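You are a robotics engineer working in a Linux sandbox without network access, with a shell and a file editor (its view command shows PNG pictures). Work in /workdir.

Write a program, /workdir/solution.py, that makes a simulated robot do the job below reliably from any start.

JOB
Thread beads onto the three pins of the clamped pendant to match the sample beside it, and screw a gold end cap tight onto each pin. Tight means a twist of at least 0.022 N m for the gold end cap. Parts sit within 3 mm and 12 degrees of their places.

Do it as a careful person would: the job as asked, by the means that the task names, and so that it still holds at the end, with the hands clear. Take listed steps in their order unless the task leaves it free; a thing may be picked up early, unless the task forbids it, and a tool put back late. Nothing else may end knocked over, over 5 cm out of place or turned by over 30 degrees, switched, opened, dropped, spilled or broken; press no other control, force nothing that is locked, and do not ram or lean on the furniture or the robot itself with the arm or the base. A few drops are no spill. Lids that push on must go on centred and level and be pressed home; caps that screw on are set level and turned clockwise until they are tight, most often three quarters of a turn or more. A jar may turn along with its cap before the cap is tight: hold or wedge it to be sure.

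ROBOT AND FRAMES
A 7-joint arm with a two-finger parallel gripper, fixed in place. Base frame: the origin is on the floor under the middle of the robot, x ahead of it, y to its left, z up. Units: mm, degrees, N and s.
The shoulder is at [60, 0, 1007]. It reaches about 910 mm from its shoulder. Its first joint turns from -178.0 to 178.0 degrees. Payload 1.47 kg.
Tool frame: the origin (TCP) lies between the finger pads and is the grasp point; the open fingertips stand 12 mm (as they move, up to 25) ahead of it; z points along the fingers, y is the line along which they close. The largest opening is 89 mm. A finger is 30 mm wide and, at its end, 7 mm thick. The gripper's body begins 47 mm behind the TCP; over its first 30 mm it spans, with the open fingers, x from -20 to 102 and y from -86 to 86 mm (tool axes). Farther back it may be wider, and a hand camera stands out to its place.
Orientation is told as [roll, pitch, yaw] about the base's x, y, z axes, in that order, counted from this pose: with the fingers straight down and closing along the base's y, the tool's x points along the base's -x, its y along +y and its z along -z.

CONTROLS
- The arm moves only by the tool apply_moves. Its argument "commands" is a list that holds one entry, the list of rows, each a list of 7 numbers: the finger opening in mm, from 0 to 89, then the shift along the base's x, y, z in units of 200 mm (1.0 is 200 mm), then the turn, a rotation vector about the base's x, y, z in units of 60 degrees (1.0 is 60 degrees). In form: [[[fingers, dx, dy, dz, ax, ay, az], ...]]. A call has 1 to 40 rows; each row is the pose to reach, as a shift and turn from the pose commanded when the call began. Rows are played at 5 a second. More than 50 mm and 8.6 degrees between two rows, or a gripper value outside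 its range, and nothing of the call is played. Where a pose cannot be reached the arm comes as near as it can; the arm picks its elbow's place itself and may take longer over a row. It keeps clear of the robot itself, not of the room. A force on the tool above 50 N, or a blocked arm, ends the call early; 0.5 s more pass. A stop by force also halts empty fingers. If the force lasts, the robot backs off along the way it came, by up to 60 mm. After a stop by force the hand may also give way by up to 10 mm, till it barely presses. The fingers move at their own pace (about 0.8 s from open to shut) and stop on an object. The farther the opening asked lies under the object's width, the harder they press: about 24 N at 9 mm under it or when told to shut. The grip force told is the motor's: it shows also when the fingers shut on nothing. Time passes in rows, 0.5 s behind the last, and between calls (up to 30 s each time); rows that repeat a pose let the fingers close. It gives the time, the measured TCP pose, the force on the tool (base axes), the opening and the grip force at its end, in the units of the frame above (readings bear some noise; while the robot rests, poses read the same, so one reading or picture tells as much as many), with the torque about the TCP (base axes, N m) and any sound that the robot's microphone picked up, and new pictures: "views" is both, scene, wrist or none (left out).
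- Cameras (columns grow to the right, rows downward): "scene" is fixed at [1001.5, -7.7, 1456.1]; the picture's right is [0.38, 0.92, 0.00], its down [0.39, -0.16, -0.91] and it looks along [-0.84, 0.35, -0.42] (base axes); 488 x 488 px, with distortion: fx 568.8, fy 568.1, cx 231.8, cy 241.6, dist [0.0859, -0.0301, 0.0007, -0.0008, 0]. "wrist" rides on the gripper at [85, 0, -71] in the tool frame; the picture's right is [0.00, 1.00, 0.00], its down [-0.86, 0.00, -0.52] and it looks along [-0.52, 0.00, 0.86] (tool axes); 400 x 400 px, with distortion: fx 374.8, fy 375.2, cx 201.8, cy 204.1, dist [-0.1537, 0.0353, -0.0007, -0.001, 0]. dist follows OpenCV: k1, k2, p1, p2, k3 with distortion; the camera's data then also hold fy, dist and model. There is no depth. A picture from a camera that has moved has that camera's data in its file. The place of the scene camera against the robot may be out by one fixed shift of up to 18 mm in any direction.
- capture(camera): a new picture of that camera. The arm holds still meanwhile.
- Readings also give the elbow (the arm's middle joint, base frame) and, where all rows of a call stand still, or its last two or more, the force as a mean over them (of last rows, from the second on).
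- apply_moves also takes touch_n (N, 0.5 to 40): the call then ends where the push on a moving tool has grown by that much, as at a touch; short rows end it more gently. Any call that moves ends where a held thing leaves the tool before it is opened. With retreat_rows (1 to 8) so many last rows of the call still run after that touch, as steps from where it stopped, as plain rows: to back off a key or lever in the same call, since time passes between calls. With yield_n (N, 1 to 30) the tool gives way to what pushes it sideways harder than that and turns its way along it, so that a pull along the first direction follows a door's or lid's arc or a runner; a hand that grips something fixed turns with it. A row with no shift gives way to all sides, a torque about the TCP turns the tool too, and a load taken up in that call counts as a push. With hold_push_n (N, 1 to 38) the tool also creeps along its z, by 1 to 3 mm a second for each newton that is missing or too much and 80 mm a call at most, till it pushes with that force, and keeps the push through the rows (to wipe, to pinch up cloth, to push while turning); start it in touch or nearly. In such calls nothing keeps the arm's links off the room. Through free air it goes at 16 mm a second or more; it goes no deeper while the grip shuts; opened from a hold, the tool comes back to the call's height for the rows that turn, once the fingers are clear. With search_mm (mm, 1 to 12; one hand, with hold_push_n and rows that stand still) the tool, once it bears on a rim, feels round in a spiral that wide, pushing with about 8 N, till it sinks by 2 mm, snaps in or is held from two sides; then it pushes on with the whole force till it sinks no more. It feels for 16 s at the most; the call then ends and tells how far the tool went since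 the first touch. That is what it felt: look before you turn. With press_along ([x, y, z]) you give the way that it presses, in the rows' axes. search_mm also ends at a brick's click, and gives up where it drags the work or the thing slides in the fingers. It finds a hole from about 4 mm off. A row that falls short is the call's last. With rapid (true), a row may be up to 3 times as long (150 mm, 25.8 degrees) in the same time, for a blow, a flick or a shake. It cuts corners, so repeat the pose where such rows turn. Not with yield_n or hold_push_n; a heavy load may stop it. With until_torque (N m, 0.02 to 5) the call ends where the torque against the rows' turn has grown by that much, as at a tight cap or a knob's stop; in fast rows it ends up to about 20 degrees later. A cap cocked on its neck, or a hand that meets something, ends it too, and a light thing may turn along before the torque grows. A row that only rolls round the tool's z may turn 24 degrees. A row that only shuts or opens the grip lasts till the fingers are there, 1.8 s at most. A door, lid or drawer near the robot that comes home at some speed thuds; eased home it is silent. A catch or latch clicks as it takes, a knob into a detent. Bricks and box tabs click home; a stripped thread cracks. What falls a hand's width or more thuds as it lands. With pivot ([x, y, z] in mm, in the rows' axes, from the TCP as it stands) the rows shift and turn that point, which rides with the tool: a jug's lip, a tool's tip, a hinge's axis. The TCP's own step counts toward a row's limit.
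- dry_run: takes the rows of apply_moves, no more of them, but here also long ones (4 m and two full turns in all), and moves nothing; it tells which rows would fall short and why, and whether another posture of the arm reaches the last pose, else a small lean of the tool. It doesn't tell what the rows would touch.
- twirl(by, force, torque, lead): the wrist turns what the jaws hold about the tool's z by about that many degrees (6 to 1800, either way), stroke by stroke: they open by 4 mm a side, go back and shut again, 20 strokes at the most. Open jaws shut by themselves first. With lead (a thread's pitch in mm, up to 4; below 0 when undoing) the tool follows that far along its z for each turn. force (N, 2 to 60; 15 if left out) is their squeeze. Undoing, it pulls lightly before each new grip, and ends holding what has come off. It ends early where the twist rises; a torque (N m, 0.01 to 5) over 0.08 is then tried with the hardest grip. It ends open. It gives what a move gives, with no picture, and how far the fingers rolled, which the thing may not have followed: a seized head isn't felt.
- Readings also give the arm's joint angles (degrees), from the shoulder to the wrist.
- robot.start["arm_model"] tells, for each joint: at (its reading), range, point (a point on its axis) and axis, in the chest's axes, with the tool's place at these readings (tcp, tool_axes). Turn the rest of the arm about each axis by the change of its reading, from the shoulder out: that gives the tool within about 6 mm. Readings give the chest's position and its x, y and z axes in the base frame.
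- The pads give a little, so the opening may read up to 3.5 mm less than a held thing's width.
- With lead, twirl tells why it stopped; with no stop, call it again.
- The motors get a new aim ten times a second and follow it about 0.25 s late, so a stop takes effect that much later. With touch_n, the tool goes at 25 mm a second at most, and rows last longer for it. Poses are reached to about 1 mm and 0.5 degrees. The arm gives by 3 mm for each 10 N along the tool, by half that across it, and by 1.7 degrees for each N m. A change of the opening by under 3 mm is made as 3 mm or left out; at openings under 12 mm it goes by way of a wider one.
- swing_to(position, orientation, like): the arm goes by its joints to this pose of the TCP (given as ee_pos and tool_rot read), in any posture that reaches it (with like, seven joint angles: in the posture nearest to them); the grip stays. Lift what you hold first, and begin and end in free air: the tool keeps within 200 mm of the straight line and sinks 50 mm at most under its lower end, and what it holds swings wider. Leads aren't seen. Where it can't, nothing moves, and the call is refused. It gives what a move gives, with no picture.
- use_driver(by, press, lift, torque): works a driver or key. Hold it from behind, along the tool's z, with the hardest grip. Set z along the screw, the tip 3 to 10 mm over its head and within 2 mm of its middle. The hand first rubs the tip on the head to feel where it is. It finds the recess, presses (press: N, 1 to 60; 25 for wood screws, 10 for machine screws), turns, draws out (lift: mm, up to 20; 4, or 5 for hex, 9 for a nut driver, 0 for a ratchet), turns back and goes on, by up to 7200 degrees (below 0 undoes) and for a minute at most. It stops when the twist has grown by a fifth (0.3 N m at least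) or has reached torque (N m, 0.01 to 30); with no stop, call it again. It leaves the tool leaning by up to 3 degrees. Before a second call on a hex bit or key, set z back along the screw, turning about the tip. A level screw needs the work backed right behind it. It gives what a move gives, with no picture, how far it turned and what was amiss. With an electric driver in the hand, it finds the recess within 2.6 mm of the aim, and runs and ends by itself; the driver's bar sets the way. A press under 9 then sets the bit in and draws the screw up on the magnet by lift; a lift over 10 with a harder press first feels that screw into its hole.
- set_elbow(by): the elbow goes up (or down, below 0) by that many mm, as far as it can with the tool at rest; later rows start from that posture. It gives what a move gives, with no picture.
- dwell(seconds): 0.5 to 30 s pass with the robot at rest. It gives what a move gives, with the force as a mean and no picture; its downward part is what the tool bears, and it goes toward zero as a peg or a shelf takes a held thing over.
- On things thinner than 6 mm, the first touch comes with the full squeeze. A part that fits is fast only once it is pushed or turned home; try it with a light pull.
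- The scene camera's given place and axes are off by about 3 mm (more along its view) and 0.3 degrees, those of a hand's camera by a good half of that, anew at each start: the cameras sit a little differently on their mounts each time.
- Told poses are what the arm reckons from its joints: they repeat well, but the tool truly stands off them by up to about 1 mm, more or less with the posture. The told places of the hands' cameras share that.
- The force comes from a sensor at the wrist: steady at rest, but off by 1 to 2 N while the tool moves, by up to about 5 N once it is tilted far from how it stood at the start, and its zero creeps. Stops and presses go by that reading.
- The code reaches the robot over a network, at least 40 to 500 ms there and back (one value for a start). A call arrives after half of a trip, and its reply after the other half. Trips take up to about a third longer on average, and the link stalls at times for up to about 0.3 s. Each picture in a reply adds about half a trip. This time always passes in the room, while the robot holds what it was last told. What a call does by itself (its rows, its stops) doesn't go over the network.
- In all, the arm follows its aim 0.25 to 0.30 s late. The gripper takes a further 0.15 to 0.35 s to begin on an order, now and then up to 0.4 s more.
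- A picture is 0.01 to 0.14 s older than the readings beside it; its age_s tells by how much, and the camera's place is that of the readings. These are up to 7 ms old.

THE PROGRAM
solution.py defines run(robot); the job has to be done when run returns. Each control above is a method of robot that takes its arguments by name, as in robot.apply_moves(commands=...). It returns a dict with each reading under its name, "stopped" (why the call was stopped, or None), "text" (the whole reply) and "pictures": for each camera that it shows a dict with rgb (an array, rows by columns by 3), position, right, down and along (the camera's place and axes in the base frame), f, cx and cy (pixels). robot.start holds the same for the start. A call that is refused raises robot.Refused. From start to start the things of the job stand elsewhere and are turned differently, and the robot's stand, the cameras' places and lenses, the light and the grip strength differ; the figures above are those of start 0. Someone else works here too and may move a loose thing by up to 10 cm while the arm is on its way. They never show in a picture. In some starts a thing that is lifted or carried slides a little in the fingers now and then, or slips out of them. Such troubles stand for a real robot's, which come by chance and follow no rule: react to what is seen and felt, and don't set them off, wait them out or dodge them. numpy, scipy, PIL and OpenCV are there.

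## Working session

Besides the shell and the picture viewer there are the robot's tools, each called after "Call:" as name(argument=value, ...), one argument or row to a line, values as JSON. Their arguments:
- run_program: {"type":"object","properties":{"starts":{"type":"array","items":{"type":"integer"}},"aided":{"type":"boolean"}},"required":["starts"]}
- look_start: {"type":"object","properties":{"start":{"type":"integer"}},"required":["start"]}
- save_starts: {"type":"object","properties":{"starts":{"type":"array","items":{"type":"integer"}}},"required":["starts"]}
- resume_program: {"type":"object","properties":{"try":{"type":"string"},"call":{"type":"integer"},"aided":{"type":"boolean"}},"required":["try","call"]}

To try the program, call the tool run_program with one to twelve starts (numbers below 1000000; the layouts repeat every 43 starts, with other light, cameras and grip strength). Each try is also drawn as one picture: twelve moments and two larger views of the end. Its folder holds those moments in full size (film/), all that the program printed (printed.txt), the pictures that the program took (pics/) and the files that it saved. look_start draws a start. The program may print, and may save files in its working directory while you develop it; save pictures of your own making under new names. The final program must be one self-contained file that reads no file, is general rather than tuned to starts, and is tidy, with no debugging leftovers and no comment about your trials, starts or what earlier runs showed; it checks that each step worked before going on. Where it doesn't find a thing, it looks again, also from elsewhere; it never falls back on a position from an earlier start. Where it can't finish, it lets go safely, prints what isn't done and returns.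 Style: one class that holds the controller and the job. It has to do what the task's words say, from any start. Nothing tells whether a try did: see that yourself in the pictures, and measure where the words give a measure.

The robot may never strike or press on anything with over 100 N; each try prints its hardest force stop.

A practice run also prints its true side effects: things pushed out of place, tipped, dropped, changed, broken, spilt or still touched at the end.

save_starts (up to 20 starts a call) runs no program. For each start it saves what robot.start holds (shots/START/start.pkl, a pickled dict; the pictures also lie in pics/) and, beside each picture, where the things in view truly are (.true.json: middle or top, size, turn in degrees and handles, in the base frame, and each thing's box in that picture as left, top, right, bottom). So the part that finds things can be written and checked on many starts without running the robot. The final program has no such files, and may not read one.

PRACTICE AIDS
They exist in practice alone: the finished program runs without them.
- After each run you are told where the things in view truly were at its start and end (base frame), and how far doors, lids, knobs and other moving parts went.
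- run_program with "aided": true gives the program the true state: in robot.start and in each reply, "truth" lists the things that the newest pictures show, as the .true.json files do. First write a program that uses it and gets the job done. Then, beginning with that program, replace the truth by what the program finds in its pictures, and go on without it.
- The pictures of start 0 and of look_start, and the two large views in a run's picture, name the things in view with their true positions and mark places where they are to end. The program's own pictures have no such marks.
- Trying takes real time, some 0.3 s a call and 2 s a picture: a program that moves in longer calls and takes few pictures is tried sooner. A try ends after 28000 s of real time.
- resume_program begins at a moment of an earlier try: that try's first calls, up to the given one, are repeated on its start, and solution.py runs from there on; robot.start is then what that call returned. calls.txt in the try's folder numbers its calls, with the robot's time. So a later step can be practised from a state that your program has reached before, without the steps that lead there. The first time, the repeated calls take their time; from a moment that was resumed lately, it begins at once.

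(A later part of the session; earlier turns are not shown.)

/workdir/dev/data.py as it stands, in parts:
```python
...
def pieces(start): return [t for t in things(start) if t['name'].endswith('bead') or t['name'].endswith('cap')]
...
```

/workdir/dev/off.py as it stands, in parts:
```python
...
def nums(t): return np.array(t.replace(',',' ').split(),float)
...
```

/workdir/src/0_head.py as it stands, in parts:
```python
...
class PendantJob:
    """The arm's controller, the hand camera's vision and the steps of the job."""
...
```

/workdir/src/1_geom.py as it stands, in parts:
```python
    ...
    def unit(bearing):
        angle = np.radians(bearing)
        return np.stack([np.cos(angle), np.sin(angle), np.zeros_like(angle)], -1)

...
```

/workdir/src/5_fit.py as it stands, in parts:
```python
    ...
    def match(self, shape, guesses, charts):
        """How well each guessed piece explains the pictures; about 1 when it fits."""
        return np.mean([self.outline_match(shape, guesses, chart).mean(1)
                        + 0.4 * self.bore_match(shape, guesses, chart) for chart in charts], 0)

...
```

Call:
resume_program(
  try="028_start37",
  call=104,
  aided=true,
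)

```text
start 37: the program ran to its end; ended at 263 s after 1 calls; force stops 0; side effects: bead is still touched; picture: runs/029_start37/film.png
truly, at the start (base frame, mm): pink barrel bead middle [475.0, 382.0, 952.0], turned 54.0 degrees; teal cube bead middle [260.0, 516.0, 951.0], turned -157.0 degrees; white round bead middle [590.0, 413.0, 947.0], turned 180.0 degrees; silver ribbed bead middle [267.0, 563.0, 949.0], turned 160.0 degrees; purple hexagonal bead middle [543.0, 207.0, 946.0], turned -40.0 degrees; pink round bead middle [348.0, 407.0, 947.0], turned 74.0 degrees; blue barrel bead middle [467.0, 287.0, 952.0], turned 136.0 degrees; white cube bead middle [338.0, 578.0, 951.0], turned -25.0 degrees; pink barrel bead middle [339.0, 504.0, 952.0], turned -129.0 degrees; teal cube bead middle [389.0, 387.0, 946.0], turned 156.0 degrees; white round bead middle [240.0, 651.0, 947.0], turned 157.0 degrees; gold end cap middle [331.0, 540.0, 952.0], turned -43.0 degrees; gold end cap middle [582.0, 323.0, 952.0], turned -180.0 degrees; gold end cap middle [538.0, 330.0, 952.0], turned 11.0 degrees
truly, at the end (base frame, mm): pink barrel bead middle [436.0, 430.0, 1017.0], turned -79.0 degrees; teal cube bead middle [260.0, 516.0, 951.0], turned -157.0 degrees; white round bead middle [434.0, 432.0, 1068.0], turned 114.0 degrees; silver ribbed bead middle [267.0, 563.0, 949.0], turned 160.0 degrees; purple hexagonal bead middle [543.0, 207.0, 946.0], turned -40.0 degrees; pink round bead middle [348.0, 407.0, 947.0], turned 74.0 degrees; blue barrel bead middle [467.0, 287.0, 952.0], turned 136.0 degrees; white cube bead middle [338.0, 578.0, 951.0], turned -25.0 degrees; pink barrel bead middle [339.0, 504.0, 952.0], turned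 -129.0 degrees; teal cube bead middle [435.0, 431.0, 1031.0], turned -178.0 degrees; white round bead middle [240.0, 651.0, 947.0], turned 157.0 degrees; gold end cap middle [331.0, 540.0, 952.0], turned -43.0 degrees; gold end cap middle [582.0, 323.0, 952.0], turned -180.0 degrees; gold end cap middle [538.0, 330.0, 952.0], turned 11.0 degrees; purple round bead middle [517.0, 412.0, 952.0], turned -25.0 degrees; teal barrel bead middle [333.0, 470.0, 952.0], turned -23.0 degrees
truly, parts that move: bench scale tare button slides from 0 (shut) to 2 (open) mm: -0 at the start, -0 to -0 on the way, -0 at the end
[435.7, 430.8, 1087.9] [0.2, -0.2, 135.2] 13.9
pink barrel bead [436.0, 430.0, 1017.0] [ 1.   0.1 70.9] -79.0 0
white round bead [434.0, 432.0, 1068.0] [-2.   0.3 19.9] 114.0 1
teal cube bead [435.0, 431.0, 1031.0] [-0.4  0.2 56.9] -178.0 0
```

```bash
cd /workdir && cat > solution.py <<'E'
import numpy as np
from scipy.spatial.transform import Rotation
def run(robot):
    def tell(d):
        R = (Rotation.from_euler('xyz', d['tool_rot'], degrees=True) * Rotation.from_quat([0, 1, 0, 0])).as_matrix()
        print(d['ee_pos'], d['tool_rot'], d['gripper_width'])
        for t in d['truth']:
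            if 'centre' in t:
                l = (np.array(t['centre']) - d['ee_pos']) @ R
                if np.linalg.norm(l[:2]) < 20 and 'bead' in t['name']: print('   ', t['name'], t['centre'], l.round(1), t.get('yaw'), t.get('tilt'))
    tell(robot.apply_moves(commands=[[[25.2,0,0,0,0,0,0]]], views="wrist"))
    tell(robot.apply_moves(commands=[[[0,0,0,0,0,0,0]]*2], views="wrist"))
    tell(robot.apply_moves(commands=[[[0,0,0,0.11,0,0,0]]], views="wrist"))
    tell(robot.apply_moves(commands=[[[0,0,0,0.2,0,0,0]]], views="wrist"))
    for k in range(3):
        tell(robot.apply_moves(commands=[[[0,0,0,0,0,0,0]]*10], views="wrist"))
E
```

```text
(no output)
```

Call:
resume_program(
  try="028_start37",
  call=100,
  aided=true,
)

```text
start 37: the program ran to its end; ended at 268 s after 7 calls; force stops 0; side effects: bead is still touched; picture: runs/030_start37/film.png
truly, at the start (base frame, mm): pink barrel bead middle [475.0, 382.0, 952.0], turned 54.0 degrees; teal cube bead middle [260.0, 516.0, 951.0], turned -157.0 degrees; white round bead middle [590.0, 413.0, 947.0], turned 180.0 degrees; silver ribbed bead middle [267.0, 563.0, 949.0], turned 160.0 degrees; purple hexagonal bead middle [543.0, 207.0, 946.0], turned -40.0 degrees; pink round bead middle [348.0, 407.0, 947.0], turned 74.0 degrees; blue barrel bead middle [467.0, 287.0, 952.0], turned 136.0 degrees; white cube bead middle [338.0, 578.0, 951.0], turned -25.0 degrees; pink barrel bead middle [339.0, 504.0, 952.0], turned -129.0 degrees; teal cube bead middle [389.0, 387.0, 946.0], turned 156.0 degrees; white round bead middle [240.0, 651.0, 947.0], turned 157.0 degrees; gold end cap middle [331.0, 540.0, 952.0], turned -43.0 degrees; gold end cap middle [582.0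, 323.0, 952.0], turned -180.0 degrees; gold end cap middle [538.0, 330.0, 952.0], turned 11.0 degrees
truly, at the end (base frame, mm): pink barrel bead middle [436.0, 430.0, 1017.0], turned -79.0 degrees; teal cube bead middle [260.0, 516.0, 951.0], turned -157.0 degrees; white round bead middle [476.0, 339.0, 1015.0], turned 166.0 degrees; silver ribbed bead middle [267.0, 563.0, 949.0], turned 160.0 degrees; purple hexagonal bead middle [543.0, 207.0, 946.0], turned -40.0 degrees; pink round bead middle [348.0, 407.0, 947.0], turned 74.0 degrees; blue barrel bead middle [467.0, 287.0, 952.0], turned 136.0 degrees; white cube bead middle [338.0, 578.0, 951.0], turned -25.0 degrees; pink barrel bead middle [339.0, 504.0, 952.0], turned -129.0 degrees; teal cube bead middle [435.0, 431.0, 1031.0], turned -178.0 degrees; white round bead middle [240.0, 651.0, 947.0], turned 157.0 degrees; gold end cap middle [331.0, 540.0, 952.0], turned -43.0 degrees; gold end cap middle [582.0, 323.0, 952.0], turned -180.0 degrees; gold end cap middle [538.0, 330.0, 952.0], turned 11.0 degrees; flocked bead board middle [517.0, 341.0, 942.0], turned -45.0 degrees; pink cube bead middle [518.0, 270.0, 951.0], turned -25.0 degrees
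truly, parts that move: bench scale tare button slides from 0 (shut) to 2 (open) mm: -0 at the start, -0 to -0 on the way, -0 at the end
[477.4, 339.5, 971.8] [0.1, 0.0, 180.0] 25.2
    white round bead [476.0, 340.0, 952.0] [-1.4 -0.5 19.8] 169.0 0
[477.4, 339.5, 971.8] [0.1, 0.0, 180.0] 14.9
    white round bead [476.0, 339.0, 952.0] [-1.4  0.5 19.8] 166.0 1
[476.9, 339.1, 993.2] [0.1, -0.1, 180.0] 14.9
    white round bead [476.0, 339.0, 974.0] [-0.9  0.1 19.2] 166.0 1
[476.9, 339.1, 1033.7] [0.1, -0.1, 180.0] 14.9
    white round bead [476.0, 339.0, 1014.0] [-0.9  0.1 19.7] 166.0 1
[477.3, 339.5, 1034.2] [0.1, 0.0, 180.0] 14.9
    white round bead [476.0, 339.0, 1015.0] [-1.3  0.5 19.2] 166.0 1
[477.3, 339.5, 1034.2] [0.1, 0.0, 180.0] 14.9
    white round bead [476.0, 339.0, 1015.0] [-1.3  0.5 19.2] 166.0 1
[477.3, 339.5, 1034.2] [0.1, 0.0, 180.0] 14.9
    white round bead [476.0, 339.0, 1015.0] [-1.3  0.5 19.2] 166.0 1
```

```bash
cd /workdir && ls shots | tr '\n' ' '; ls shots/37 shots/37/*; cat dev/data.py; grep -h "cap down" runs/02[4678]*/calls.log | awk '{print $5}' | sort -n | awk '{a[NR]=$1} END{print NR, a[1], a[2], a[3], a[int(NR/2)], a[NR-2], a[NR-1], a[NR]}'; grep -h "# pins\|# felt\|# bias" runs/028_start37/calls.log
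```

```text
0 1 10 11 12 13 14 15 16 17 18 19 2 20 21 22 23 24 25 26 27 28 29 3 30 31 32 33 34 35 36 37 38 39 4 40 41 42 43 44 5 6 7 8 86 9 shots/37/start.pkl

shots/37:
pics
start.pkl

shots/37/pics:
000_scene.json
000_scene.png
000_scene.true.json
000_wrist.json
000_wrist.png
000_wrist.true.json
import pickle, json, glob, numpy as np, cv2, sys
sys.path.insert(0,'/workdir/dev')
from cam import *
def things(start):
    T={}
    for f in glob.glob(f'/workdir/shots/{start}/pics/*.true.json'):
        for t in json.load(open(f))['things']:
            T[(t['name'],tuple(t['centre']) if 'centre' in t else 0)]=t
    return [t for t in T.values() if 'centre' in t]
def pieces(start): return [t for t in things(start) if t['name'].endswith('bead') or t['name'].endswith('cap')]
def views(run,tags=None):
    L=pickle.load(open(run+'/log.pkl','rb'))
    return [(tag,Cam(d['pictures']['wrist'])) for tag,d in L if d.get('pictures') and 'wrist' in d['pictures'] and (tags is None or tag in tags)]
120 -6.3 -6.2 -6.0 -4.8 -3.6 -3.4 -3.3
# bias [ 1.55  0.39 -0.35 -0.07 -0.02 -0.03] [0.11 0.21 0.12 0.15 0.06 0.03]
# pins [ 435.82  430.86 1012.6   411.68  454.87 1012.6   387.45  478.98 1012.6 ] [ 0.88 -0.5  -0.    0.01  0.02 -0.08] 0.05638125932436111
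# felt True [ 411.68  454.87 1081.35] 1080.0
# pins [ 435.88  430.89 1009.5   411.72  454.93 1009.5   387.45  479.05 1009.5 ] [ 0.94 -0.55  1.35  0.02  0.02 -0.09] 0.06889927869112178
```

```bash
cd /workdir/dev && cat > t45.py <<'E'
from off import *
# error of the fitted place against the truth, in the axes of the close views and of the grip
import collections
A=[]
for run in sorted(sum((glob.glob(f'/workdir/runs/{a}*') for a in ('024','026','027','028')),[])):
    st=int(run.split('start')[-1]); T=np.array([t['centre'] for t in pieces(st)],float); L=open(run+'/calls.log').read().split('\n'); E=[]
    for k,l in enumerate(L):
        m=re.match(r'# inspect (\w+) \[(.*?)\] (\w+) (\w+) \[(.*?)\] (\S+) (\S+) \| (\w+) (\w+) (\S+)',l)
        if m: fit=m
        if ' p=[' in l: r=nums(re.search(r' r=\[(.*?)\]',l)[1])
        if l.startswith('# grip '): g=nums(re.search(r'\[(.*?)\]',l)[1]); direct='True' in l; vh=r[2]+180
        if l.startswith('# hover') and direct:
            h=nums(re.search(r'\[(.*?)\]',l)[1]); p=nums(fit[5])[:3]; d=np.linalg.norm(T[:,:2]-p[:2],axis=1)
            if d.min()<3.5 and np.abs(h).max()<2.5:
                e=p-T[d.argmin()]; u=PendantJob.unit(g[3]); w=PendantJob.unit(vh); gr=float(fit[6]); gr-=5*(gr>2.5)
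                E.append([e@u,(e[:2]+h)@u[:2],e@w,gr,e[0],e[1],u[0],u[1],w[0],w[1]])
    E=np.array(E)
    if len(E)<5: continue
    # the tool's true place is off by a shift common to the pins and the pieces
    A.append(E); print(run[-11:],len(E),'grip x',E[:,0].mean().round(2),E[:,0].std().round(2),'hover',E[:,1].mean().round(2),E[:,1].std().round(2),'view x',E[:,2].mean().round(2),'ground',E[:,3].mean().round(2),'base',E[:,4:6].mean(0),re.findall(r'# pins \[.*?\] (\[.*?\])','\n'.join(L))[-1])
A=np.vstack(A); print(A.mean(0),A.std(0)); print(np.corrcoef(A[:,:4].T)); print(np.percentile(np.abs(A[:,:2]),[50,90,99,100],axis=0))
E
python t45.py
```

```text
024_start11 11 grip x 0.03 0.95 hover -0.02 1.01 view x -0.02 ground -0.37 base [0.59 0.81] [-2.02 -0.94  3.8   0.02 -0.04 -0.06]
024_start17 10 grip x 0.28 0.41 hover 0.16 0.41 view x 0.19 ground 0.29 base [0.3  0.01] [ 0.09  1.64  1.1  -0.04  0.   -0.  ]
/024_start2 12 grip x -0.1 0.32 hover -0.07 0.47 view x -0.14 ground 0.06 base [ 0.09 -0.04] [-1.59  0.2  -0.5  -0.01 -0.04  0.1 ]
024_start21 8 grip x -0.11 0.67 hover 0.11 0.58 view x 0.0 ground 0.2 base [-1.08 -0.13] [ 0.6  -1.78 -2.6   0.04  0.02 -0.  ]
024_start25 6 grip x 0.22 0.48 hover 0.18 0.52 view x 0.14 ground -0.05 base [-0.57 -0.26] [-0.92 -1.56  4.9   0.04 -0.02  0.03]
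024_start31 11 grip x 0.05 0.46 hover -0.04 0.49 view x -0.1 ground 0.56 base [ 0.3  -0.38] [ 0.54 -0.98 -0.8   0.02  0.01 -0.1 ]
024_start33 5 grip x 0.02 0.49 hover 0.06 0.69 view x 0.06 ground -0.08 base [-0.   0.5] [-1.69 -0.43  0.6   0.01 -0.04 -0.05]
024_start39 9 grip x 0.41 0.74 hover 0.35 0.87 view x 0.29 ground -0.08 base [0.76 0.4 ] [-0.61  0.87 -1.   -0.02 -0.02 -0.14]
/026_start1 12 grip x 0.11 0.4 hover 0.2 0.64 view x 0.16 ground 0.03 base [0.08 0.58] [ 2.13  1.8  -0.25 -0.04  0.04 -0.03]
026_start10 13 grip x 0.05 0.5 hover -0.02 0.56 view x 0.16 ground -0.8 base [-0.24 -0.48] [-1.44 -1.74  0.4   0.04 -0.03 -0.06]
026_start12 12 grip x -0.05 0.4 hover -0.12 0.36 view x -0.05 ground -0.08 base [-0.03 -0.43] [-0.02 -0.35 -1.25  0.01 -0.   -0.18]
026_start25 11 grip x 0.1 0.33 hover 0.14 0.54 view x -0.05 ground -0.08 base [-0.18  0.09] [-1.14 -1.69  5.25  0.04 -0.03 -0.03]
026_start33 12 grip x 0.14 0.63 hover 0.23 0.7 view x -0.23 ground 0.13 base [-0.    0.63] [-1.72 -0.01  0.55  0.   -0.04  0.03]
/026_start4 11 grip x 0.35 0.47 hover 0.08 0.38 view x 0.01 ground -0.18 base [-0.25  0.51] [ 1.97 -1.39  1.95  0.03  0.04  0.02]
/026_start6 11 grip x 0.2 0.33 hover 0.22 0.3 view x 0.13 ground 0.19 base [-0.11  0.29] [-1.5   0.48 -0.15 -0.01 -0.04  0.2 ]
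/026_start7 11 grip x 0.32 0.49 hover 0.42 0.52 view x -0.07 ground 0.57 base [-0.74  0.01] [ 1.23  0.51  1.   -0.01  0.03 -0.14]
/026_start8 13 grip x -0.22 0.3 hover -0.38 0.32 view x -0.14 ground -0.63 base [0.17 0.23] [ 0.85 -0.53 -1.35  0.01  0.02  0.06]
/026_start9 10 grip x -0.02 0.45 hover -0.05 0.48 view x -0.03 ground 0.02 base [-0.01 -0.23] [-2.3   0.02  2.2  -0.   -0.04 -0.04]
027_start13 11 grip x -0.29 0.34 hover -0.18 0.4 view x -0.22 ground 0.15 base [ 0.11 -0.33] [-1.58 -0.06  0.85  0.   -0.04 -0.15]
027_start15 14 grip x -0.02 0.43 hover -0.26 0.51 view x -0.15 ground -0.14 base [-0.32 -0.04] [ 1.18  0.34 -2.45 -0.01  0.03  0.03]
027_start16 12 grip x -0.24 0.3 hover -0.43 0.3 view x -0.26 ground -0.13 base [ 0.47 -0.04] [ 0.68  1.16 -3.6  -0.03  0.02  0.06]
027_start18 10 grip x -0.08 0.69 hover 0.15 0.65 view x -0.05 ground 0.05 base [ 1.   -0.12] [-1.1   1.99  1.9  -0.04 -0.03 -0.13]
027_start19 13 grip x 0.29 0.5 hover 0.0 0.48 view x -0.01 ground 0.09 base [-0.26  0.28] [-0.4   0.54 -1.2  -0.01 -0.01 -0.18]
027_start20 12 grip x 0.43 0.76 hover 0.42 0.84 view x 0.12 ground 0.32 base [-0.32  0.84] [ 0.74  0.14 -2.55 -0.    0.02  0.28]
027_start22 9 grip x 0.3 0.42 hover 0.12 0.64 view x 0.26 ground 0.16 base [0.38 0.24] [-1.82  1.04  0.25 -0.03 -0.04 -0.03]
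027_start24 12 grip x -0.04 0.28 hover -0.14 0.51 view x -0.0 ground -0.16 base [-0.02  0.04] [ 2.23 -0.31 -1.3   0.01  0.04 -0.01]
027_start26 11 grip x -0.11 0.4 hover -0.09 0.41 view x 0.09 ground 0.31 base [ 0.35 -0.29] [-0.21 -1.85  0.3   0.04 -0.01  0.09]
027_start27 12 grip x -0.27 0.32 hover -0.17 0.45 view x -0.32 ground -0.03 base [ 0.18 -0.3 ] [-0.23 -0.27 -0.5   0.01 -0.01  0.07]
027_start28 9 grip x 0.02 0.39 hover -0.07 0.42 view x 0.11 ground 0.43 base [ 0.01 -0.08] [-0.39 -0.39  0.1   0.01 -0.01  0.12]
027_start29 10 grip x -0.36 0.34 hover -0.38 0.5 view x -0.35 ground -0.01 base [-0.48  0.07] [ 0.95 -0.28 -0.45  0.01  0.02  0.11]
028_start21 8 grip x 0.21 0.69 hover 0.23 0.58 view x 0.01 ground -0.03 base [-0.9   0.03] [ 0.46 -1.73 -2.6   0.04  0.01  0.01]
028_start23 10 grip x 0.27 0.39 hover 0.48 0.51 view x 0.29 ground 0.02 base [-0.    0.23] [-0.81 -0.41  0.1   0.01 -0.02  0.14]
028_start30 13 grip x 0.24 0.58 hover -0.0 0.51 view x 0.12 ground 0.57 base [0.23 0.66] [-2.13  0.06 -2.1  -0.   -0.04  0.17]
028_start32 12 grip x -0.24 0.37 hover -0.27 0.59 view x -0.19 ground 0.12 base [ 0.3  -0.08] [-0.12 -0.03 -0.65  0.   -0.   -0.  ]
028_start34 13 grip x 0.07 0.35 hover 0.05 0.51 view x -0.08 ground 0.16 base [-0.28 -0.36] [-0.77 -0.34  1.8   0.01 -0.02 -0.03]
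028_start35 10 grip x -0.62 0.33 hover -0.56 0.38 view x -0.39 ground 0.07 base [ 0.37 -0.43] [-1.35  0.66  1.3  -0.02 -0.03 -0.19]
028_start36 13 grip x -0.1 0.47 hover 0.03 0.64 view x 0.14 ground 0.57 base [0.64 0.1 ] [ 0.27 -1.06 -0.5   0.03  0.01  0.03]
028_start37 10 grip x 0.62 0.8 hover 0.97 0.41 view x 0.98 ground 0.55 base [-0.39  0.51] [ 0.94 -0.55  1.35  0.02  0.02 -0.09]
028_start38 8 grip x -0.31 0.46 hover -0.55 0.33 view x -0.35 ground 0.49 base [ 0.04 -0.42] [ 2.36  0.83 -3.45 -0.02  0.05  0.14]
028_start41 11 grip x -0.03 0.31 hover -0.24 0.27 view x 0.02 ground 0.21 base [ 0.35 -0.05] [-0.15  0.83 -1.8  -0.02 -0.   -0.15]
028_start42 13 grip x -0.07 0.42 hover -0.12 0.6 view x -0.08 ground 0.3 base [-0.12  0.06] [-0.96  0.19  0.55 -0.01 -0.03  0.  ]
/028_start9 9 grip x -0.37 0.38 hover -0.4 0.45 view x -0.39 ground 0.42 base [ 0.01 -0.19] [-2.15  0.7   1.   -0.02 -0.04  0.24]
[ 0.02 -0.01 -0.01  0.09  0.02  0.06 -0.16  0.39  0.    0.32] [0.54 0.61 0.54 0.43 0.57 0.51 0.65 0.63 0.7  0.63]
[[1.   0.77 0.6  0.1 ]
 [0.77 1.   0.55 0.31]
 [0.6  0.55 1.   0.13]
 [0.1  0.31 0.13 1.  ]]
[[0.37 0.4 ]
 [0.86 0.97]
 [1.41 1.64]
 [2.03 1.91]]
```

```bash
cd /workdir; ls; wc -l src/*; cat src/7_job.py
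```

```text
__pycache__
dev
pics
runs
shots
solution.py
src
src_021
src_027
start0
view
  101 src/0_head.py
   28 src/1_geom.py
  196 src/2_vision.py
  243 src/3_motion.py
  226 src/4_setup.py
  332 src/5_fit.py
  248 src/6_pick.py
  198 src/7_job.py
    4 src/run.txt
 1576 total
    # ------------------------------------------------------------------ threading and capping

    def bring(self, colour, shape, pin, heading):
        """Fetches a piece of this kind and takes it upright to just over the pin."""
        place = pin.tip + (HALF_LENGTH[shape] + 5) * UP
        for _ in range(16):
            grip = self.plan_grip(self.find_piece(colour, shape), heading)
            if not self.pick_up(grip):
                continue
            if grip.direct:
                over = self.holding_pose(place, grip.local, heading)
                if self.travel(self.shifted(20 * UP, over)) and self.move(over, stride=25, rest=1):
                    return
                # A piece that left the fingers just over the pin may have fallen onto it.
                if np.linalg.norm(self.pose[:2] - over[:2]) < 10 and not self.holds():
                    return
            self.put_back()
        raise RuntimeError(f"the {colour} {shape} piece could not be brought to its pin")

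    def underside(self):
        """The height of the held piece's lower end."""
        return self.pose[2] - self.grip.local[2] - HALF_LENGTH[self.grip.piece.shape]

    def feel_for_pin(self):
        self.send([self.pose] * 3, hold_push_n=4, search_mm=3)

    def leave_pin(self, pin, opening):
        self.release(opening, pin.tip[2] + 15 - self.lowest(self.pose))

    def feel_stack(self, pin):
        """The height at which two fingertips astride the pin meet what is on it."""
        self.set_fingers(8)
        self.travel(np.append(pin.tip + (FINGERTIP + 18) * UP, [self.outward + pin.side, 0]))
        self.lower((self.lowest(self.pose) - pin.top, 2.5))
        top = self.lowest(self.pose)
        print("stack", round(top - pin.top, 1), round(top - pin.tip[2], 1))  #dbg
        self.leave_pin(pin, self.opening)
        return top

    def slide_on(self, pin):
        """Lowers the held bead over the pin, feeling for the bore where it catches."""
        for _ in range(3):
            entry = max(self.underside() - pin.tip[2] + 7, 0)
            self.lower((entry, 2), (self.underside() - pin.top - entry - 5, 4.5), (9, 2), touch=5)
            print("down to", round(self.underside() - pin.tip[2], 1), round(self.underside() - pin.top, 1), self.width)  #dbg
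            if not self.holds() or self.underside() < pin.top + 4:
                return
            self.feel_for_pin()
            print("searched", round(self.underside() - pin.tip[2], 1), self.pose[:2] + (self.axes(self.pose) @ self.grip.local)[:2] - pin.tip[:2])  #dbg
            if not self.holds():
                return

    def thread_bead(self, bead, pin):
        """Threads one bead, and makes sure by touch that it rests on what was there before."""
        length = 2 * HALF_LENGTH[bead.shape] + 0.2
        # Only at the tall middle pin is there room for the hand to stand askew to the row.
        room = 45 if pin is self.pins[1] else 5
        heading = self.outward + pin.side + np.clip(bead.spin, -room, room)
        for _ in range(5):
            self.bring(bead.colour, bead.shape, pin, heading)
            if self.holds():
                self.slide_on(pin)
            if self.holds() and self.underside() > pin.tip[2] - 9:
                self.rise(pin.tip[2] + 15 - self.lowest(self.pose))
                if self.holds():
                    self.put_back()
                    continue
            seated = self.holds() and abs(self.underside() - pin.top) < 3
            self.leave_pin(pin, max(self.width + 7, 20))
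            if seated or self.feel_stack(pin) > pin.top + length / 2:
                pin.top += length
                pin.beads += 1
                return
        raise RuntimeError(f"the {bead.colour} {bead.shape} bead would not go onto its pin")

    def turn(self, angle, step, local=(0.0, 0.0, 0.0), sink=0.0, **options):
        """Rolls the hand about a point given in tool axes; tells how far it went clockwise."""
        start = planned = self.pose * [1, 1, 1, 1, 0]
        centre = start[:3] + self.axes(start) @ local
        parts = np.linspace(0, 1, int(abs(angle) / step) + 2)[1:]
        for chunk in np.array_split(parts, int(abs(angle) / 150) + 1):
            poses = [self.holding_pose(centre - sink * part * UP, local, start[3] + part * angle)
                     for part in chunk]
            self.aim_at(planned)
            planned = poses[-1]
            if self.send(poses, **options)["stopped"]:
                break
        return start[3] - self.pose[3]

    def start_cap(self, pin):
        """Sets the held cap on the pin and gives it a first turn; tells if it stays at a pull."""
        self.lower((self.underside() - pin.tip[2] + 7, 1.3), touch=4)
        print("cap down to", round(self.underside() - pin.tip[2], 1))  #dbg
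        if self.holds() and self.underside() > pin.tip[2] - 2:
            self.feel_for_pin()
            print("searched", round(self.underside() - pin.tip[2], 1), self.pose[:2] + (self.axes(self.pose) @ self.grip.local)[:2] - pin.tip[:2])  #dbg
        if not self.holds() or self.underside() > pin.tip[2] + 2:
            return False
        middle = self.grip.local * [1, 0, 0]
        turned = self.turn(self.azimuth(self.pose) - STROKE - self.pose[3], 8, middle, sink=1.0,
                           until_torque=2 * CAP_TORQUE)
        if self.reply["stopped"] and self.holds():
            print("cocked", turned)  #dbg
            # A cap that binds this early is cocked, and has to come off again.
            self.turn(turned + 15, 8, middle, sink=-1.0)
        seated = self.pose[2]
        self.lower((9, 1.3), along=UP)
        print("caught", self.pose[2] - seated, self.reply["stopped"])  #dbg
        return self.holds() and self.pose[2] < seated + 2.5

    def place_cap(self, pin):
        """Gets a cap onto the pin, ready to be screwed down."""
        for _ in range(4):
            self.bring("gold", "cap", pin, self.outward + 90)
            if self.holds() and self.start_cap(pin):
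                self.grip = None
                return
            if self.holds():
                self.rise(pin.tip[2] + 15 - self.lowest(self.pose))
            if self.holds():
                self.put_back()
                continue
            self.leave_pin(pin, CAP_OPEN)
            if self.feel_stack(pin) > pin.tip[2] + 3:
                self.set_fingers(CAP_OPEN)
                self.lower((self.lowest(self.pose) - pin.tip[2] + 2.5, 3))
                return
        raise RuntimeError("an end cap would not catch on its pin")

    def regrip_cap(self, pin, heading, squeeze):
        """Opens the fingers a little, turns back to this heading and takes the cap again."""
        place = pin.tip + (FINGERTIP - 2.5) * UP
        self.set_fingers(CAP_OPEN, 0)
        if np.linalg.norm(self.pose[:3] - place) > 1.0:
            self.send([[*place, self.pose[3], 0]] * 2)
        self.turn(heading - self.pose[3], 23)
        self.set_fingers(squeeze, 0)

    def tighten_cap(self, pin):
        """Screws the cap down in strokes, until three further grips all meet the same firm stop."""
        azimuth, stops, turned = self.azimuth(pin.tip), 0, 0.0
        for _ in range(30):
            squeeze = CAP_SQUEEZE if turned < 1400 else 0
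            if stops:
                back = 45 if self.pose[3] < azimuth else -45
                self.regrip_cap(pin, self.pose[3] + back, squeeze)
                turned += self.turn(-24, 4, until_torque=CAP_TORQUE)
            else:
                self.regrip_cap(pin, azimuth + STROKE, squeeze)
                turned += self.turn(-2 * STROKE, 20, until_torque=CAP_TORQUE)
            stops = stops + 1 if self.reply["stopped"] else 0
            print("stroke", stops, round(turned), self.pose, self.reply["wrist_torque"], self.reply["gripper_force"], self.width)  #dbg
            if stops > 3 or not self.holds():
                break
        pin.capped = stops > 3 and self.holds() and turned > STROKE
        self.leave_pin(pin, CAP_OPEN)
        if not pin.capped:
            raise RuntimeError("an end cap did not come tight")

    # ------------------------------------------------------------------ the job

    def work(self):
        self.find_clamp()
        self.measure_pins()
        self.find_sample()
        self.read_sample()
        # The outer pins come first, while there is most room beside the tall middle one.
        order = [self.pins[k] for k in (0, 2, 1)]
        for pin in order:
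            for bead in pin.wanted:
                self.thread_bead(bead, pin)
        for pin in order:
            self.place_cap(pin)
            self.tighten_cap(pin)

    def let_go(self):
        """Leaves what is held on its pin, or else on the bench, and lifts the hand clear."""
        if any(np.linalg.norm(self.pose[:2] - pin.tip[:2]) < 10
               and self.lowest(self.pose) < pin.tip[2] for pin in self.pins):
            self.release(CAP_OPEN + 4, 60)
        elif self.grip is not None:
            self.put_back()
        self.go_high()

    def run(self):
        """Does the job; where that fails, lets go safely and tells what is left."""
        try:
            self.work()
            print("Done: all beads are threaded and the three end caps are tight.")
        except (RuntimeError, self.robot.Refused) as trouble:
            print(f"Not finished: {trouble}.")
            for number, pin in enumerate(self.pins, 1):
                cap = "tight" if pin.capped else "not done"
                print(f"Pin {number}: {pin.beads} beads on, end cap {cap}.")
        try:
            self.let_go()
        except (RuntimeError, self.robot.Refused) as trouble:
            print(f"The hand could not be cleared: {trouble}.")
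```

```bash
cd /workdir; cat src/0_head.py src/3_motion.py
```

```text
"""Threads beads onto the clamped pendant to match the sample, and screws on the end caps.

Lengths are in mm and angles in degrees. A pose of the hand is [x, y, z, heading, lean]: the
heading is the bearing of the tool's x (the camera's side), and the lean tips the fingers
toward that bearing, so the fingers always close along a level line.
"""
from itertools import product
from types import SimpleNamespace

import cv2
import numpy as np
from scipy import ndimage
from scipy.optimize import least_squares
from scipy.spatial.transform import Rotation

UP = np.array([0.0, 0.0, 1.0])

# The hand, in tool axes.
FINGERTIP = 24.4
WIDE_OPEN = 88.0
CAMERA_PLACE = np.array([85.0, 0.0, -71.0])
CAMERA_TILT = 31.0
HOVER = 22.0
SWEEP = 45.0

# Log-chroma (red against green, yellow against blue) as seen beside the neutral bench.
COLOURS = {
    "pink": (0.29, 0.12), "teal": (-0.82, -0.35), "purple": (0.43, -0.47),
    "blue": (-0.20, -0.75), "gold": (0.18, 0.54), "pale": (0.015, 0.08),
}
SURE_SPOT = 0.56

# Number of flat sides (0 for round), and the outline as (radius, height) about the middle.
SHAPES = {
    "barrel": (0, [(5.9, -7.5), (6.6, -3.75), (6.8, 0.0), (6.6, 3.75), (5.9, 7.5)]),
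    "round": (0, [(6.2, -6.75), (7.4, -4.5), (8.1, -2.25), (8.3, 0.0), (8.1, 2.25), (7.4, 4.5),
                  (6.2, 6.75)]),
    "ribbed": (0, [(5.6, -4.5), (7.0, -2.2), (7.5, 0.0), (7.0, 2.2), (5.6, 4.5)]),
    "cube": (4, [(8.2, -6.5), (9.0, -5.8), (9.0, 5.8), (8.2, 6.5)]),
    "hexagonal": (6, [(7.8, -6.0), (8.7, -5.2), (8.7, 5.2), (7.8, 6.0)]),
    "cap": (0, [(6.0, -7.1), (6.0, 1.6), (5.6, 3.7), (4.3, 5.5), (2.3, 6.7), (0.0, 7.1)]),
}
HALF_LENGTH = {shape: outline[-1][1] for shape, (_, outline) in SHAPES.items()}
PLAIN_SHAPES = ["barrel", "round", "cube", "hexagonal"]
BORE_RADIUS = 2.2
BORE_SINK = 0.5

# Low things that pieces lie on or against: the bead boards and the clamp's round foot.
BOARD = 5.0
BOARD_HALF_WIDTH = 75.0
FOOT = 8.0
FOOT_RADIUS = 41.0
WORK_RADIUS = 400.0

# An outline is traced on rays from the piece's middle, and predicted from its tangents.
RAY_ANGLES = np.arange(0.0, 360.0, 9.0)
RAY_STEPS = np.arange(0.0, 17.0, 0.2)
NORMAL_ANGLES = np.arange(0.0, 360.0, 3.0)
NEAR_NORMALS = (3 * np.arange(40)[:, None] + np.arange(-20, 21)) % 120
NEAR_COSINES = np.cos(np.radians(3.0 * np.arange(-20, 21))).astype(np.float32)

# The pendant: where its pins stand along it, and heights above the bench.
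PIN_PLACES = (-34.0, 0.0, 34.0)
SEAT_HEIGHT = 69.5
MIDDLE_PIN_HEIGHT = 140.0
TALLEST = 150.0

# What stands tall, as blocks of (half length, half width, foot, top).
CLAMP_BLOCKS = [(20, 20, 8, 45), (30, 16, 30, 62), (9, 30, 35, 60), (43, 8, 55, 128),
                (9, 9, 128, TALLEST)]
SAMPLE_BLOCKS = [(46, 31, 8, 46), (43, 9, 46, 128), (9, 9, 128, TALLEST)]

# Screwing a cap on: half a stroke's angle, the fingers' openings, and the firm twist (N m).
STROKE = 135.0
CAP_OPEN = 18.0
CAP_SQUEEZE = 4.5
CAP_TORQUE = 0.045


class PendantJob:
    """The arm's controller, the hand camera's vision and the steps of the job."""

    def __init__(self, robot):
        self.robot = robot
        self.shoulder = np.add(robot.start["chest position"], robot.start["arm_model"]["point"][1])
        self.bench = self.shoulder[2] - 70
        self.cast = np.zeros(2, np.float32)
        self.mount = np.zeros(6)
        self.bias = np.zeros(6)
        self.opening = WIDE_OPEN
        self.fixtures = np.empty((0, 3))
        self.boards = []
        self.spots = []
        self.blanks = []
        self.failed_grips = []
        self.pins = []
        self.grip = None
        self.random = np.random.default_rng(0)
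        self.aim = None
        self.note(robot.start)

    # ------------------------------------------------------------------ moving

    def azimuth(self, point):
        return self.bearing(point[..., :2] - self.shoulder[:2])

    def unwound(self, pose):
        """The same pose with its heading counted from straight out, as the last joint turns."""
        pose = np.array(pose, float)
        outward = self.azimuth(pose)
        pose[..., 3] = outward + self.wrap(pose[..., 3] - outward)
        return pose

    def note(self, reply):
        """Takes in a reply's readings, and keeps track of the pose that was last commanded."""
        self.reply = reply
        place = np.array(reply["ee_pos"], float)
        turn = Rotation.from_euler("xyz", reply["tool_rot"], degrees=True) * Rotation.from_quat(
            [0, 1, 0, 0])
        tool = turn.as_matrix()
        self.pose = self.unwound([*place, self.bearing(tool[:, 1]) + 90,
                                  np.degrees(np.arctan2(tool[2, 0], -tool[2, 2]))])
        self.width = reply["gripper_width"]
        if self.aim is not None and not reply["stopped"]:
            lag, twist = place - self.aim[0], (turn * self.aim[1].inv()).as_rotvec(degrees=True)
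            if np.linalg.norm(lag) < 1.2 and np.linalg.norm(twist) < 1.0:
                place = self.aim[0] + lag / 4
                turn = Rotation.from_rotvec(twist / 4, degrees=True) * self.aim[1]
        self.aim = place, turn
        return reply

    def aim_at(self, pose):
        self.aim = pose[:3], Rotation.from_matrix(self.axes(pose))

    def rows_for(self, poses):
        shifts = poses[:, :3] - self.aim[0]
        turns = Rotation.from_matrix(self.axes(poses)) * self.aim[1].inv()
        return np.column_stack([np.full(len(poses), self.opening), shifts / 200,
                                turns.as_rotvec(degrees=True) / 60]).tolist()

    def send(self, poses, **options):
        poses = np.array(poses, float)
        reply = self.robot.apply_moves(commands=[self.rows_for(poses)], **options)
        self.aim_at(poses[-1])
        return self.note(reply)

    def steps_along(self, waypoints, start=None, stride=44.0):
        """Poses, one row apart, on the straight lines through the waypoints."""
        steps, here = [], self.pose if start is None else start
        for goal in self.unwound(waypoints):
            gap = goal - here
            count = max(np.linalg.norm(gap[:3]) / stride, np.linalg.norm(gap[3:]) / 7.3)
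            if count > 1e-3 or not steps:
                steps += list(np.linspace(here, goal, int(count) + 2)[1:])
            here = goal
        return np.array(steps)

    def move(self, *waypoints, stride=44.0, rest=0, **options):
        """Goes through the waypoints; tells whether the hand got to the last one."""
        steps = self.steps_along(waypoints, stride=stride)
        views = options.pop("views", "none")
        while len(steps):
            turned = np.linalg.norm(steps[:, 3:] - self.pose[3:], axis=1)
            count = int(np.clip(np.argmax(np.append(turned, 999) > 100), 1, 36))
            part, steps = steps[:count], steps[count:]
            if not len(steps):
                part, options["views"] = np.vstack([part] + [part[-1]] * rest), views
            self.send(part, **options)
            gap = self.pose - part[-1]
            short = np.linalg.norm(gap[:3]) > 4 or np.linalg.norm(self.wrap(gap[3:])) > 2
            if short or self.reply["stopped"]:
                return False
        return True

    def shifted(self, shift, pose=None):
        return (self.pose if pose is None else pose) + np.append(shift, [0, 0])

    def withdrawn(self, pose, distance):
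        """The pose drawn back along the fingers by one distance or several."""
        return pose - np.multiply.outer(distance, np.append(self.axes(pose)[:, 2], [0, 0]))

    def set_fingers(self, opening, rest=1, **options):
        self.opening = opening
        rows = [[opening] + [0.0] * 6] * (1 + rest)
        self.note(self.robot.apply_moves(commands=[rows], **options))

    def swing_home(self, azimuth):
        """Brings the arm into its working posture, elbow up, high over the bench."""
        pose = self.holding_pose(self.shoulder + 450 * self.unit(azimuth) + 340 * UP, CAMERA_PLACE,
                                 azimuth, CAMERA_TILT)
        for _ in range(2):
            try:
                reply = self.robot.swing_to(
                    position=pose[:3].tolist(),
                    orientation=[0.0, CAMERA_TILT, float(self.wrap(azimuth - 180))],
                    like=[float(azimuth), -20.0, 0.0, 90.0, 0.0, 80.0, 0.0])
                self.aim_at(pose)
                self.note(reply)
                return
            except self.robot.Refused:
                print("swing refused")  #dbg
                self.note(self.robot.set_elbow(by=200))
                self.move(self.raised(self.pose, self.lowest(pose)), pose)

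    # ------------------------------------------------------------------ keeping clear

    @staticmethod
    def hand_boxes(opening):
        """Boxes round the hand as (least, greatest) corners in tool axes, for y of either sign."""
        half = opening / 2
        return np.array([
            [(-15, -1, 3), (15, half + 7.5, FINGERTIP)],
            [(-16, -1, -22), (16, half + 15, 3)],
            [(-15, -1, -33), (15, min(half + 33, 80), -22)],
            [(-15, -1, -62), (15, min(half + 52, 86), -33)],
            [(-24, -1, -80), (33, 53, -44)],
            [(-38, -1, -150), (38, 53, -80)],
            [(-58, -1, -133), (-38, 30, -83)],
            [(33, -1, -133), (106, 17, -62)],
            [(-70, -1, -300), (70, 70, -150)]])

    def clearance(self, poses, opening, points):
        """For each pose, the gap between the hand and the nearest of the points."""
        gaps = np.full(len(poses), 99.0)
        if len(points):
            local = ((points - poses[:, None, :3]) @ self.axes(poses)).astype(np.float32)
            x, y, z = local[..., 0], np.abs(local[..., 1]), local[..., 2]
            for least, most in self.hand_boxes(opening).tolist():
                outside = np.maximum.reduce([least[0] - x, x - most[0], y - most[1],
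                                             least[2] - z, z - most[2]])
                gaps = np.minimum(gaps, outside.min(1))
        return gaps

    def lowest(self, poses):
        """The height of the hand's lowest corner."""
        corners = np.array([(x, 0, z) for box in self.hand_boxes(WIDE_OPEN)
                            for x, z in product(box[:, 0], box[:, 2])])
        return poses[..., 2] + (self.axes(poses)[..., 2, :] @ corners.T).min(-1)

    def reach_left(self, poses):
        """The least of how much farther the arm could stretch, fold or turn its last joint."""
        along = self.axes(poses)[..., 2]
        wrist = poses[..., :3] - 247 * along - self.shoulder
        axial = np.sum(wrist * along, -1)
        radial = np.linalg.norm(wrist - axial[..., None] * along, axis=-1) - 76
        return np.minimum.reduce([
            630 - np.hypot(axial, radial), np.linalg.norm(wrist[..., :2], axis=-1) - 190,
            160 - np.abs(self.wrap(poses[..., 3] - self.bearing(wrist)))])

    def raised(self, pose, floor):
        """The pose lifted until the hand is above the floor, and drawn in as the reach requires."""
        pose = self.shifted(max(floor - self.lowest(pose), 0) * UP, pose)
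        inward = np.outer(np.arange(0, 200, 5), np.append(-self.unit(self.azimuth(pose)), [0, 0]))
        return (pose + inward)[np.argmax(self.reach_left(pose + inward) > 0)]

    def clear_way(self, way):
        """Whether the hand can follow the waypoints; it needs less room close to a tight end."""
        steps, ends = self.steps_along(way, stride=12), np.array([self.pose, way[-1]])
        if self.reach_left(steps).min() < min(-10, self.reach_left(ends).min() - 3):
            return False
        room = self.clearance(ends, self.width, self.fixtures) - 1
        needed = np.min(room + np.linalg.norm(steps[:, None] - ends, axis=2) / 8, axis=1)
        return np.all(self.clearance(steps, self.width, self.fixtures)
                      > np.minimum(needed, np.clip(room.min(), 7, 12)))

    def go(self, goal, **options):
        """Takes the lowest way past the clamp and the sample, or a detour; tells if it arrived."""
        ends = np.array([self.pose, self.unwound(goal)])
        for spread, height in product(np.linspace(0, 1, 100) ** 0.25, (35, 70, 105, TALLEST + 15)):
            corners = ends + spread * self.random.normal(0, [30, 30, 0, 15, 15], (2, 5))
            line = np.linspace(*(self.raised(pose, self.bench + height) for pose in corners), 5)
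            way = [self.raised(pose, self.bench + height) for pose in line] + [ends[1]]
            if self.clear_way(way):
                if spread: print("detour", round(spread ** 4 * 99), height, *ends)  #dbg
                return self.move(*way, **options)
        print("no way", *ends)  #dbg
        return False

    def go_high(self):
        """Lifts the hand well above the work; tells whether it is there."""
        self.go(self.raised(self.pose, self.bench + TALLEST + 70))
        return self.lowest(self.pose) > self.bench + TALLEST + 50

    def travel(self, goal, **options):
        """Goes to the goal, by way of the working posture if the arm has wound itself up."""
        joints = self.reply["joint angles"]
        for afresh in (abs(joints[2]) > (50 if self.grip is None else 85) or joints[5] < 8, True):
            if afresh and self.go_high():
                self.swing_home(self.azimuth(goal))
            if self.go(goal, **options):
                return True
            print("travel short", self.pose, goal, self.reply["stopped"])  #dbg
            if self.reply["stopped"]:
                break
        return False

    def lower(self, *stages, touch=3.0, along=-UP):
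        """Goes straight on in stages of (distance, step); tells whether something stopped it."""
        depths = [0.0]
        for distance, step in stages:
            if distance > 0:
                depths += list(depths[-1] + np.linspace(0, distance, int(distance / step) + 2)[1:])
        start = np.append(self.aim[0], self.pose[3:])
        poses = start + np.outer(depths[1:] + depths[-1:], [*along, 0, 0])
        return bool(self.send(poses, touch_n=touch)["stopped"])

    def rise(self, height):
        self.move(self.raised(self.pose, self.lowest(self.pose) + height))

    def add_fixture(self, thing, blocks):
        """Enters a tall thing as blocks of (half length, half width, foot, top) about its place."""
        for length, width, foot, top in blocks:
            x, y, z = np.meshgrid(*(np.linspace(a, b, int((b - a) / 9) + 2) for a, b in (
                (-length, length), (-width, width), (foot, top))))
            shell = (abs(x) == length) | (abs(y) == width) | (z == top)
            points = np.stack([x, y, z], -1)[shell] @ np.vstack([self.plan_axes(thing.turn), UP])
            self.fixtures = np.vstack([self.fixtures, thing.place + points])

    # ------------------------------------------------------------------ looking

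    def holding_pose(self, place, local, heading, lean=0.0):
        """The hand's pose that brings a point given in tool axes to this place."""
        pose = np.array([*place, heading, lean], float)
        pose[:3] -= self.axes(pose) @ local
        return pose

    def viewing_pose(self, target, heading, lean, distance, right=0.0, down=0.0):
        """The pose that shows the target at this distance, so far off the picture's middle."""
        looking = self.axes(np.array([0, 0, 0, heading, lean - CAMERA_TILT], float))
        place = target - looking @ [-down, right, distance]
        return self.holding_pose(place, CAMERA_PLACE, heading, lean)

    def look(self, pose):
        """A wrist picture from this pose, or from as near to it as the hand gets."""
        if self.opening == WIDE_OPEN:
            self.travel(pose, rest=2, views="wrist")
        elif self.travel(pose):
            self.set_fingers(WIDE_OPEN, views="wrist")
        return self.picture()

    def picture(self):
        shown = self.reply.get("pictures") or self.robot.capture(camera="wrist")["pictures"]
        return self.add_view(shown["wrist"], self.pose, self.width)
```

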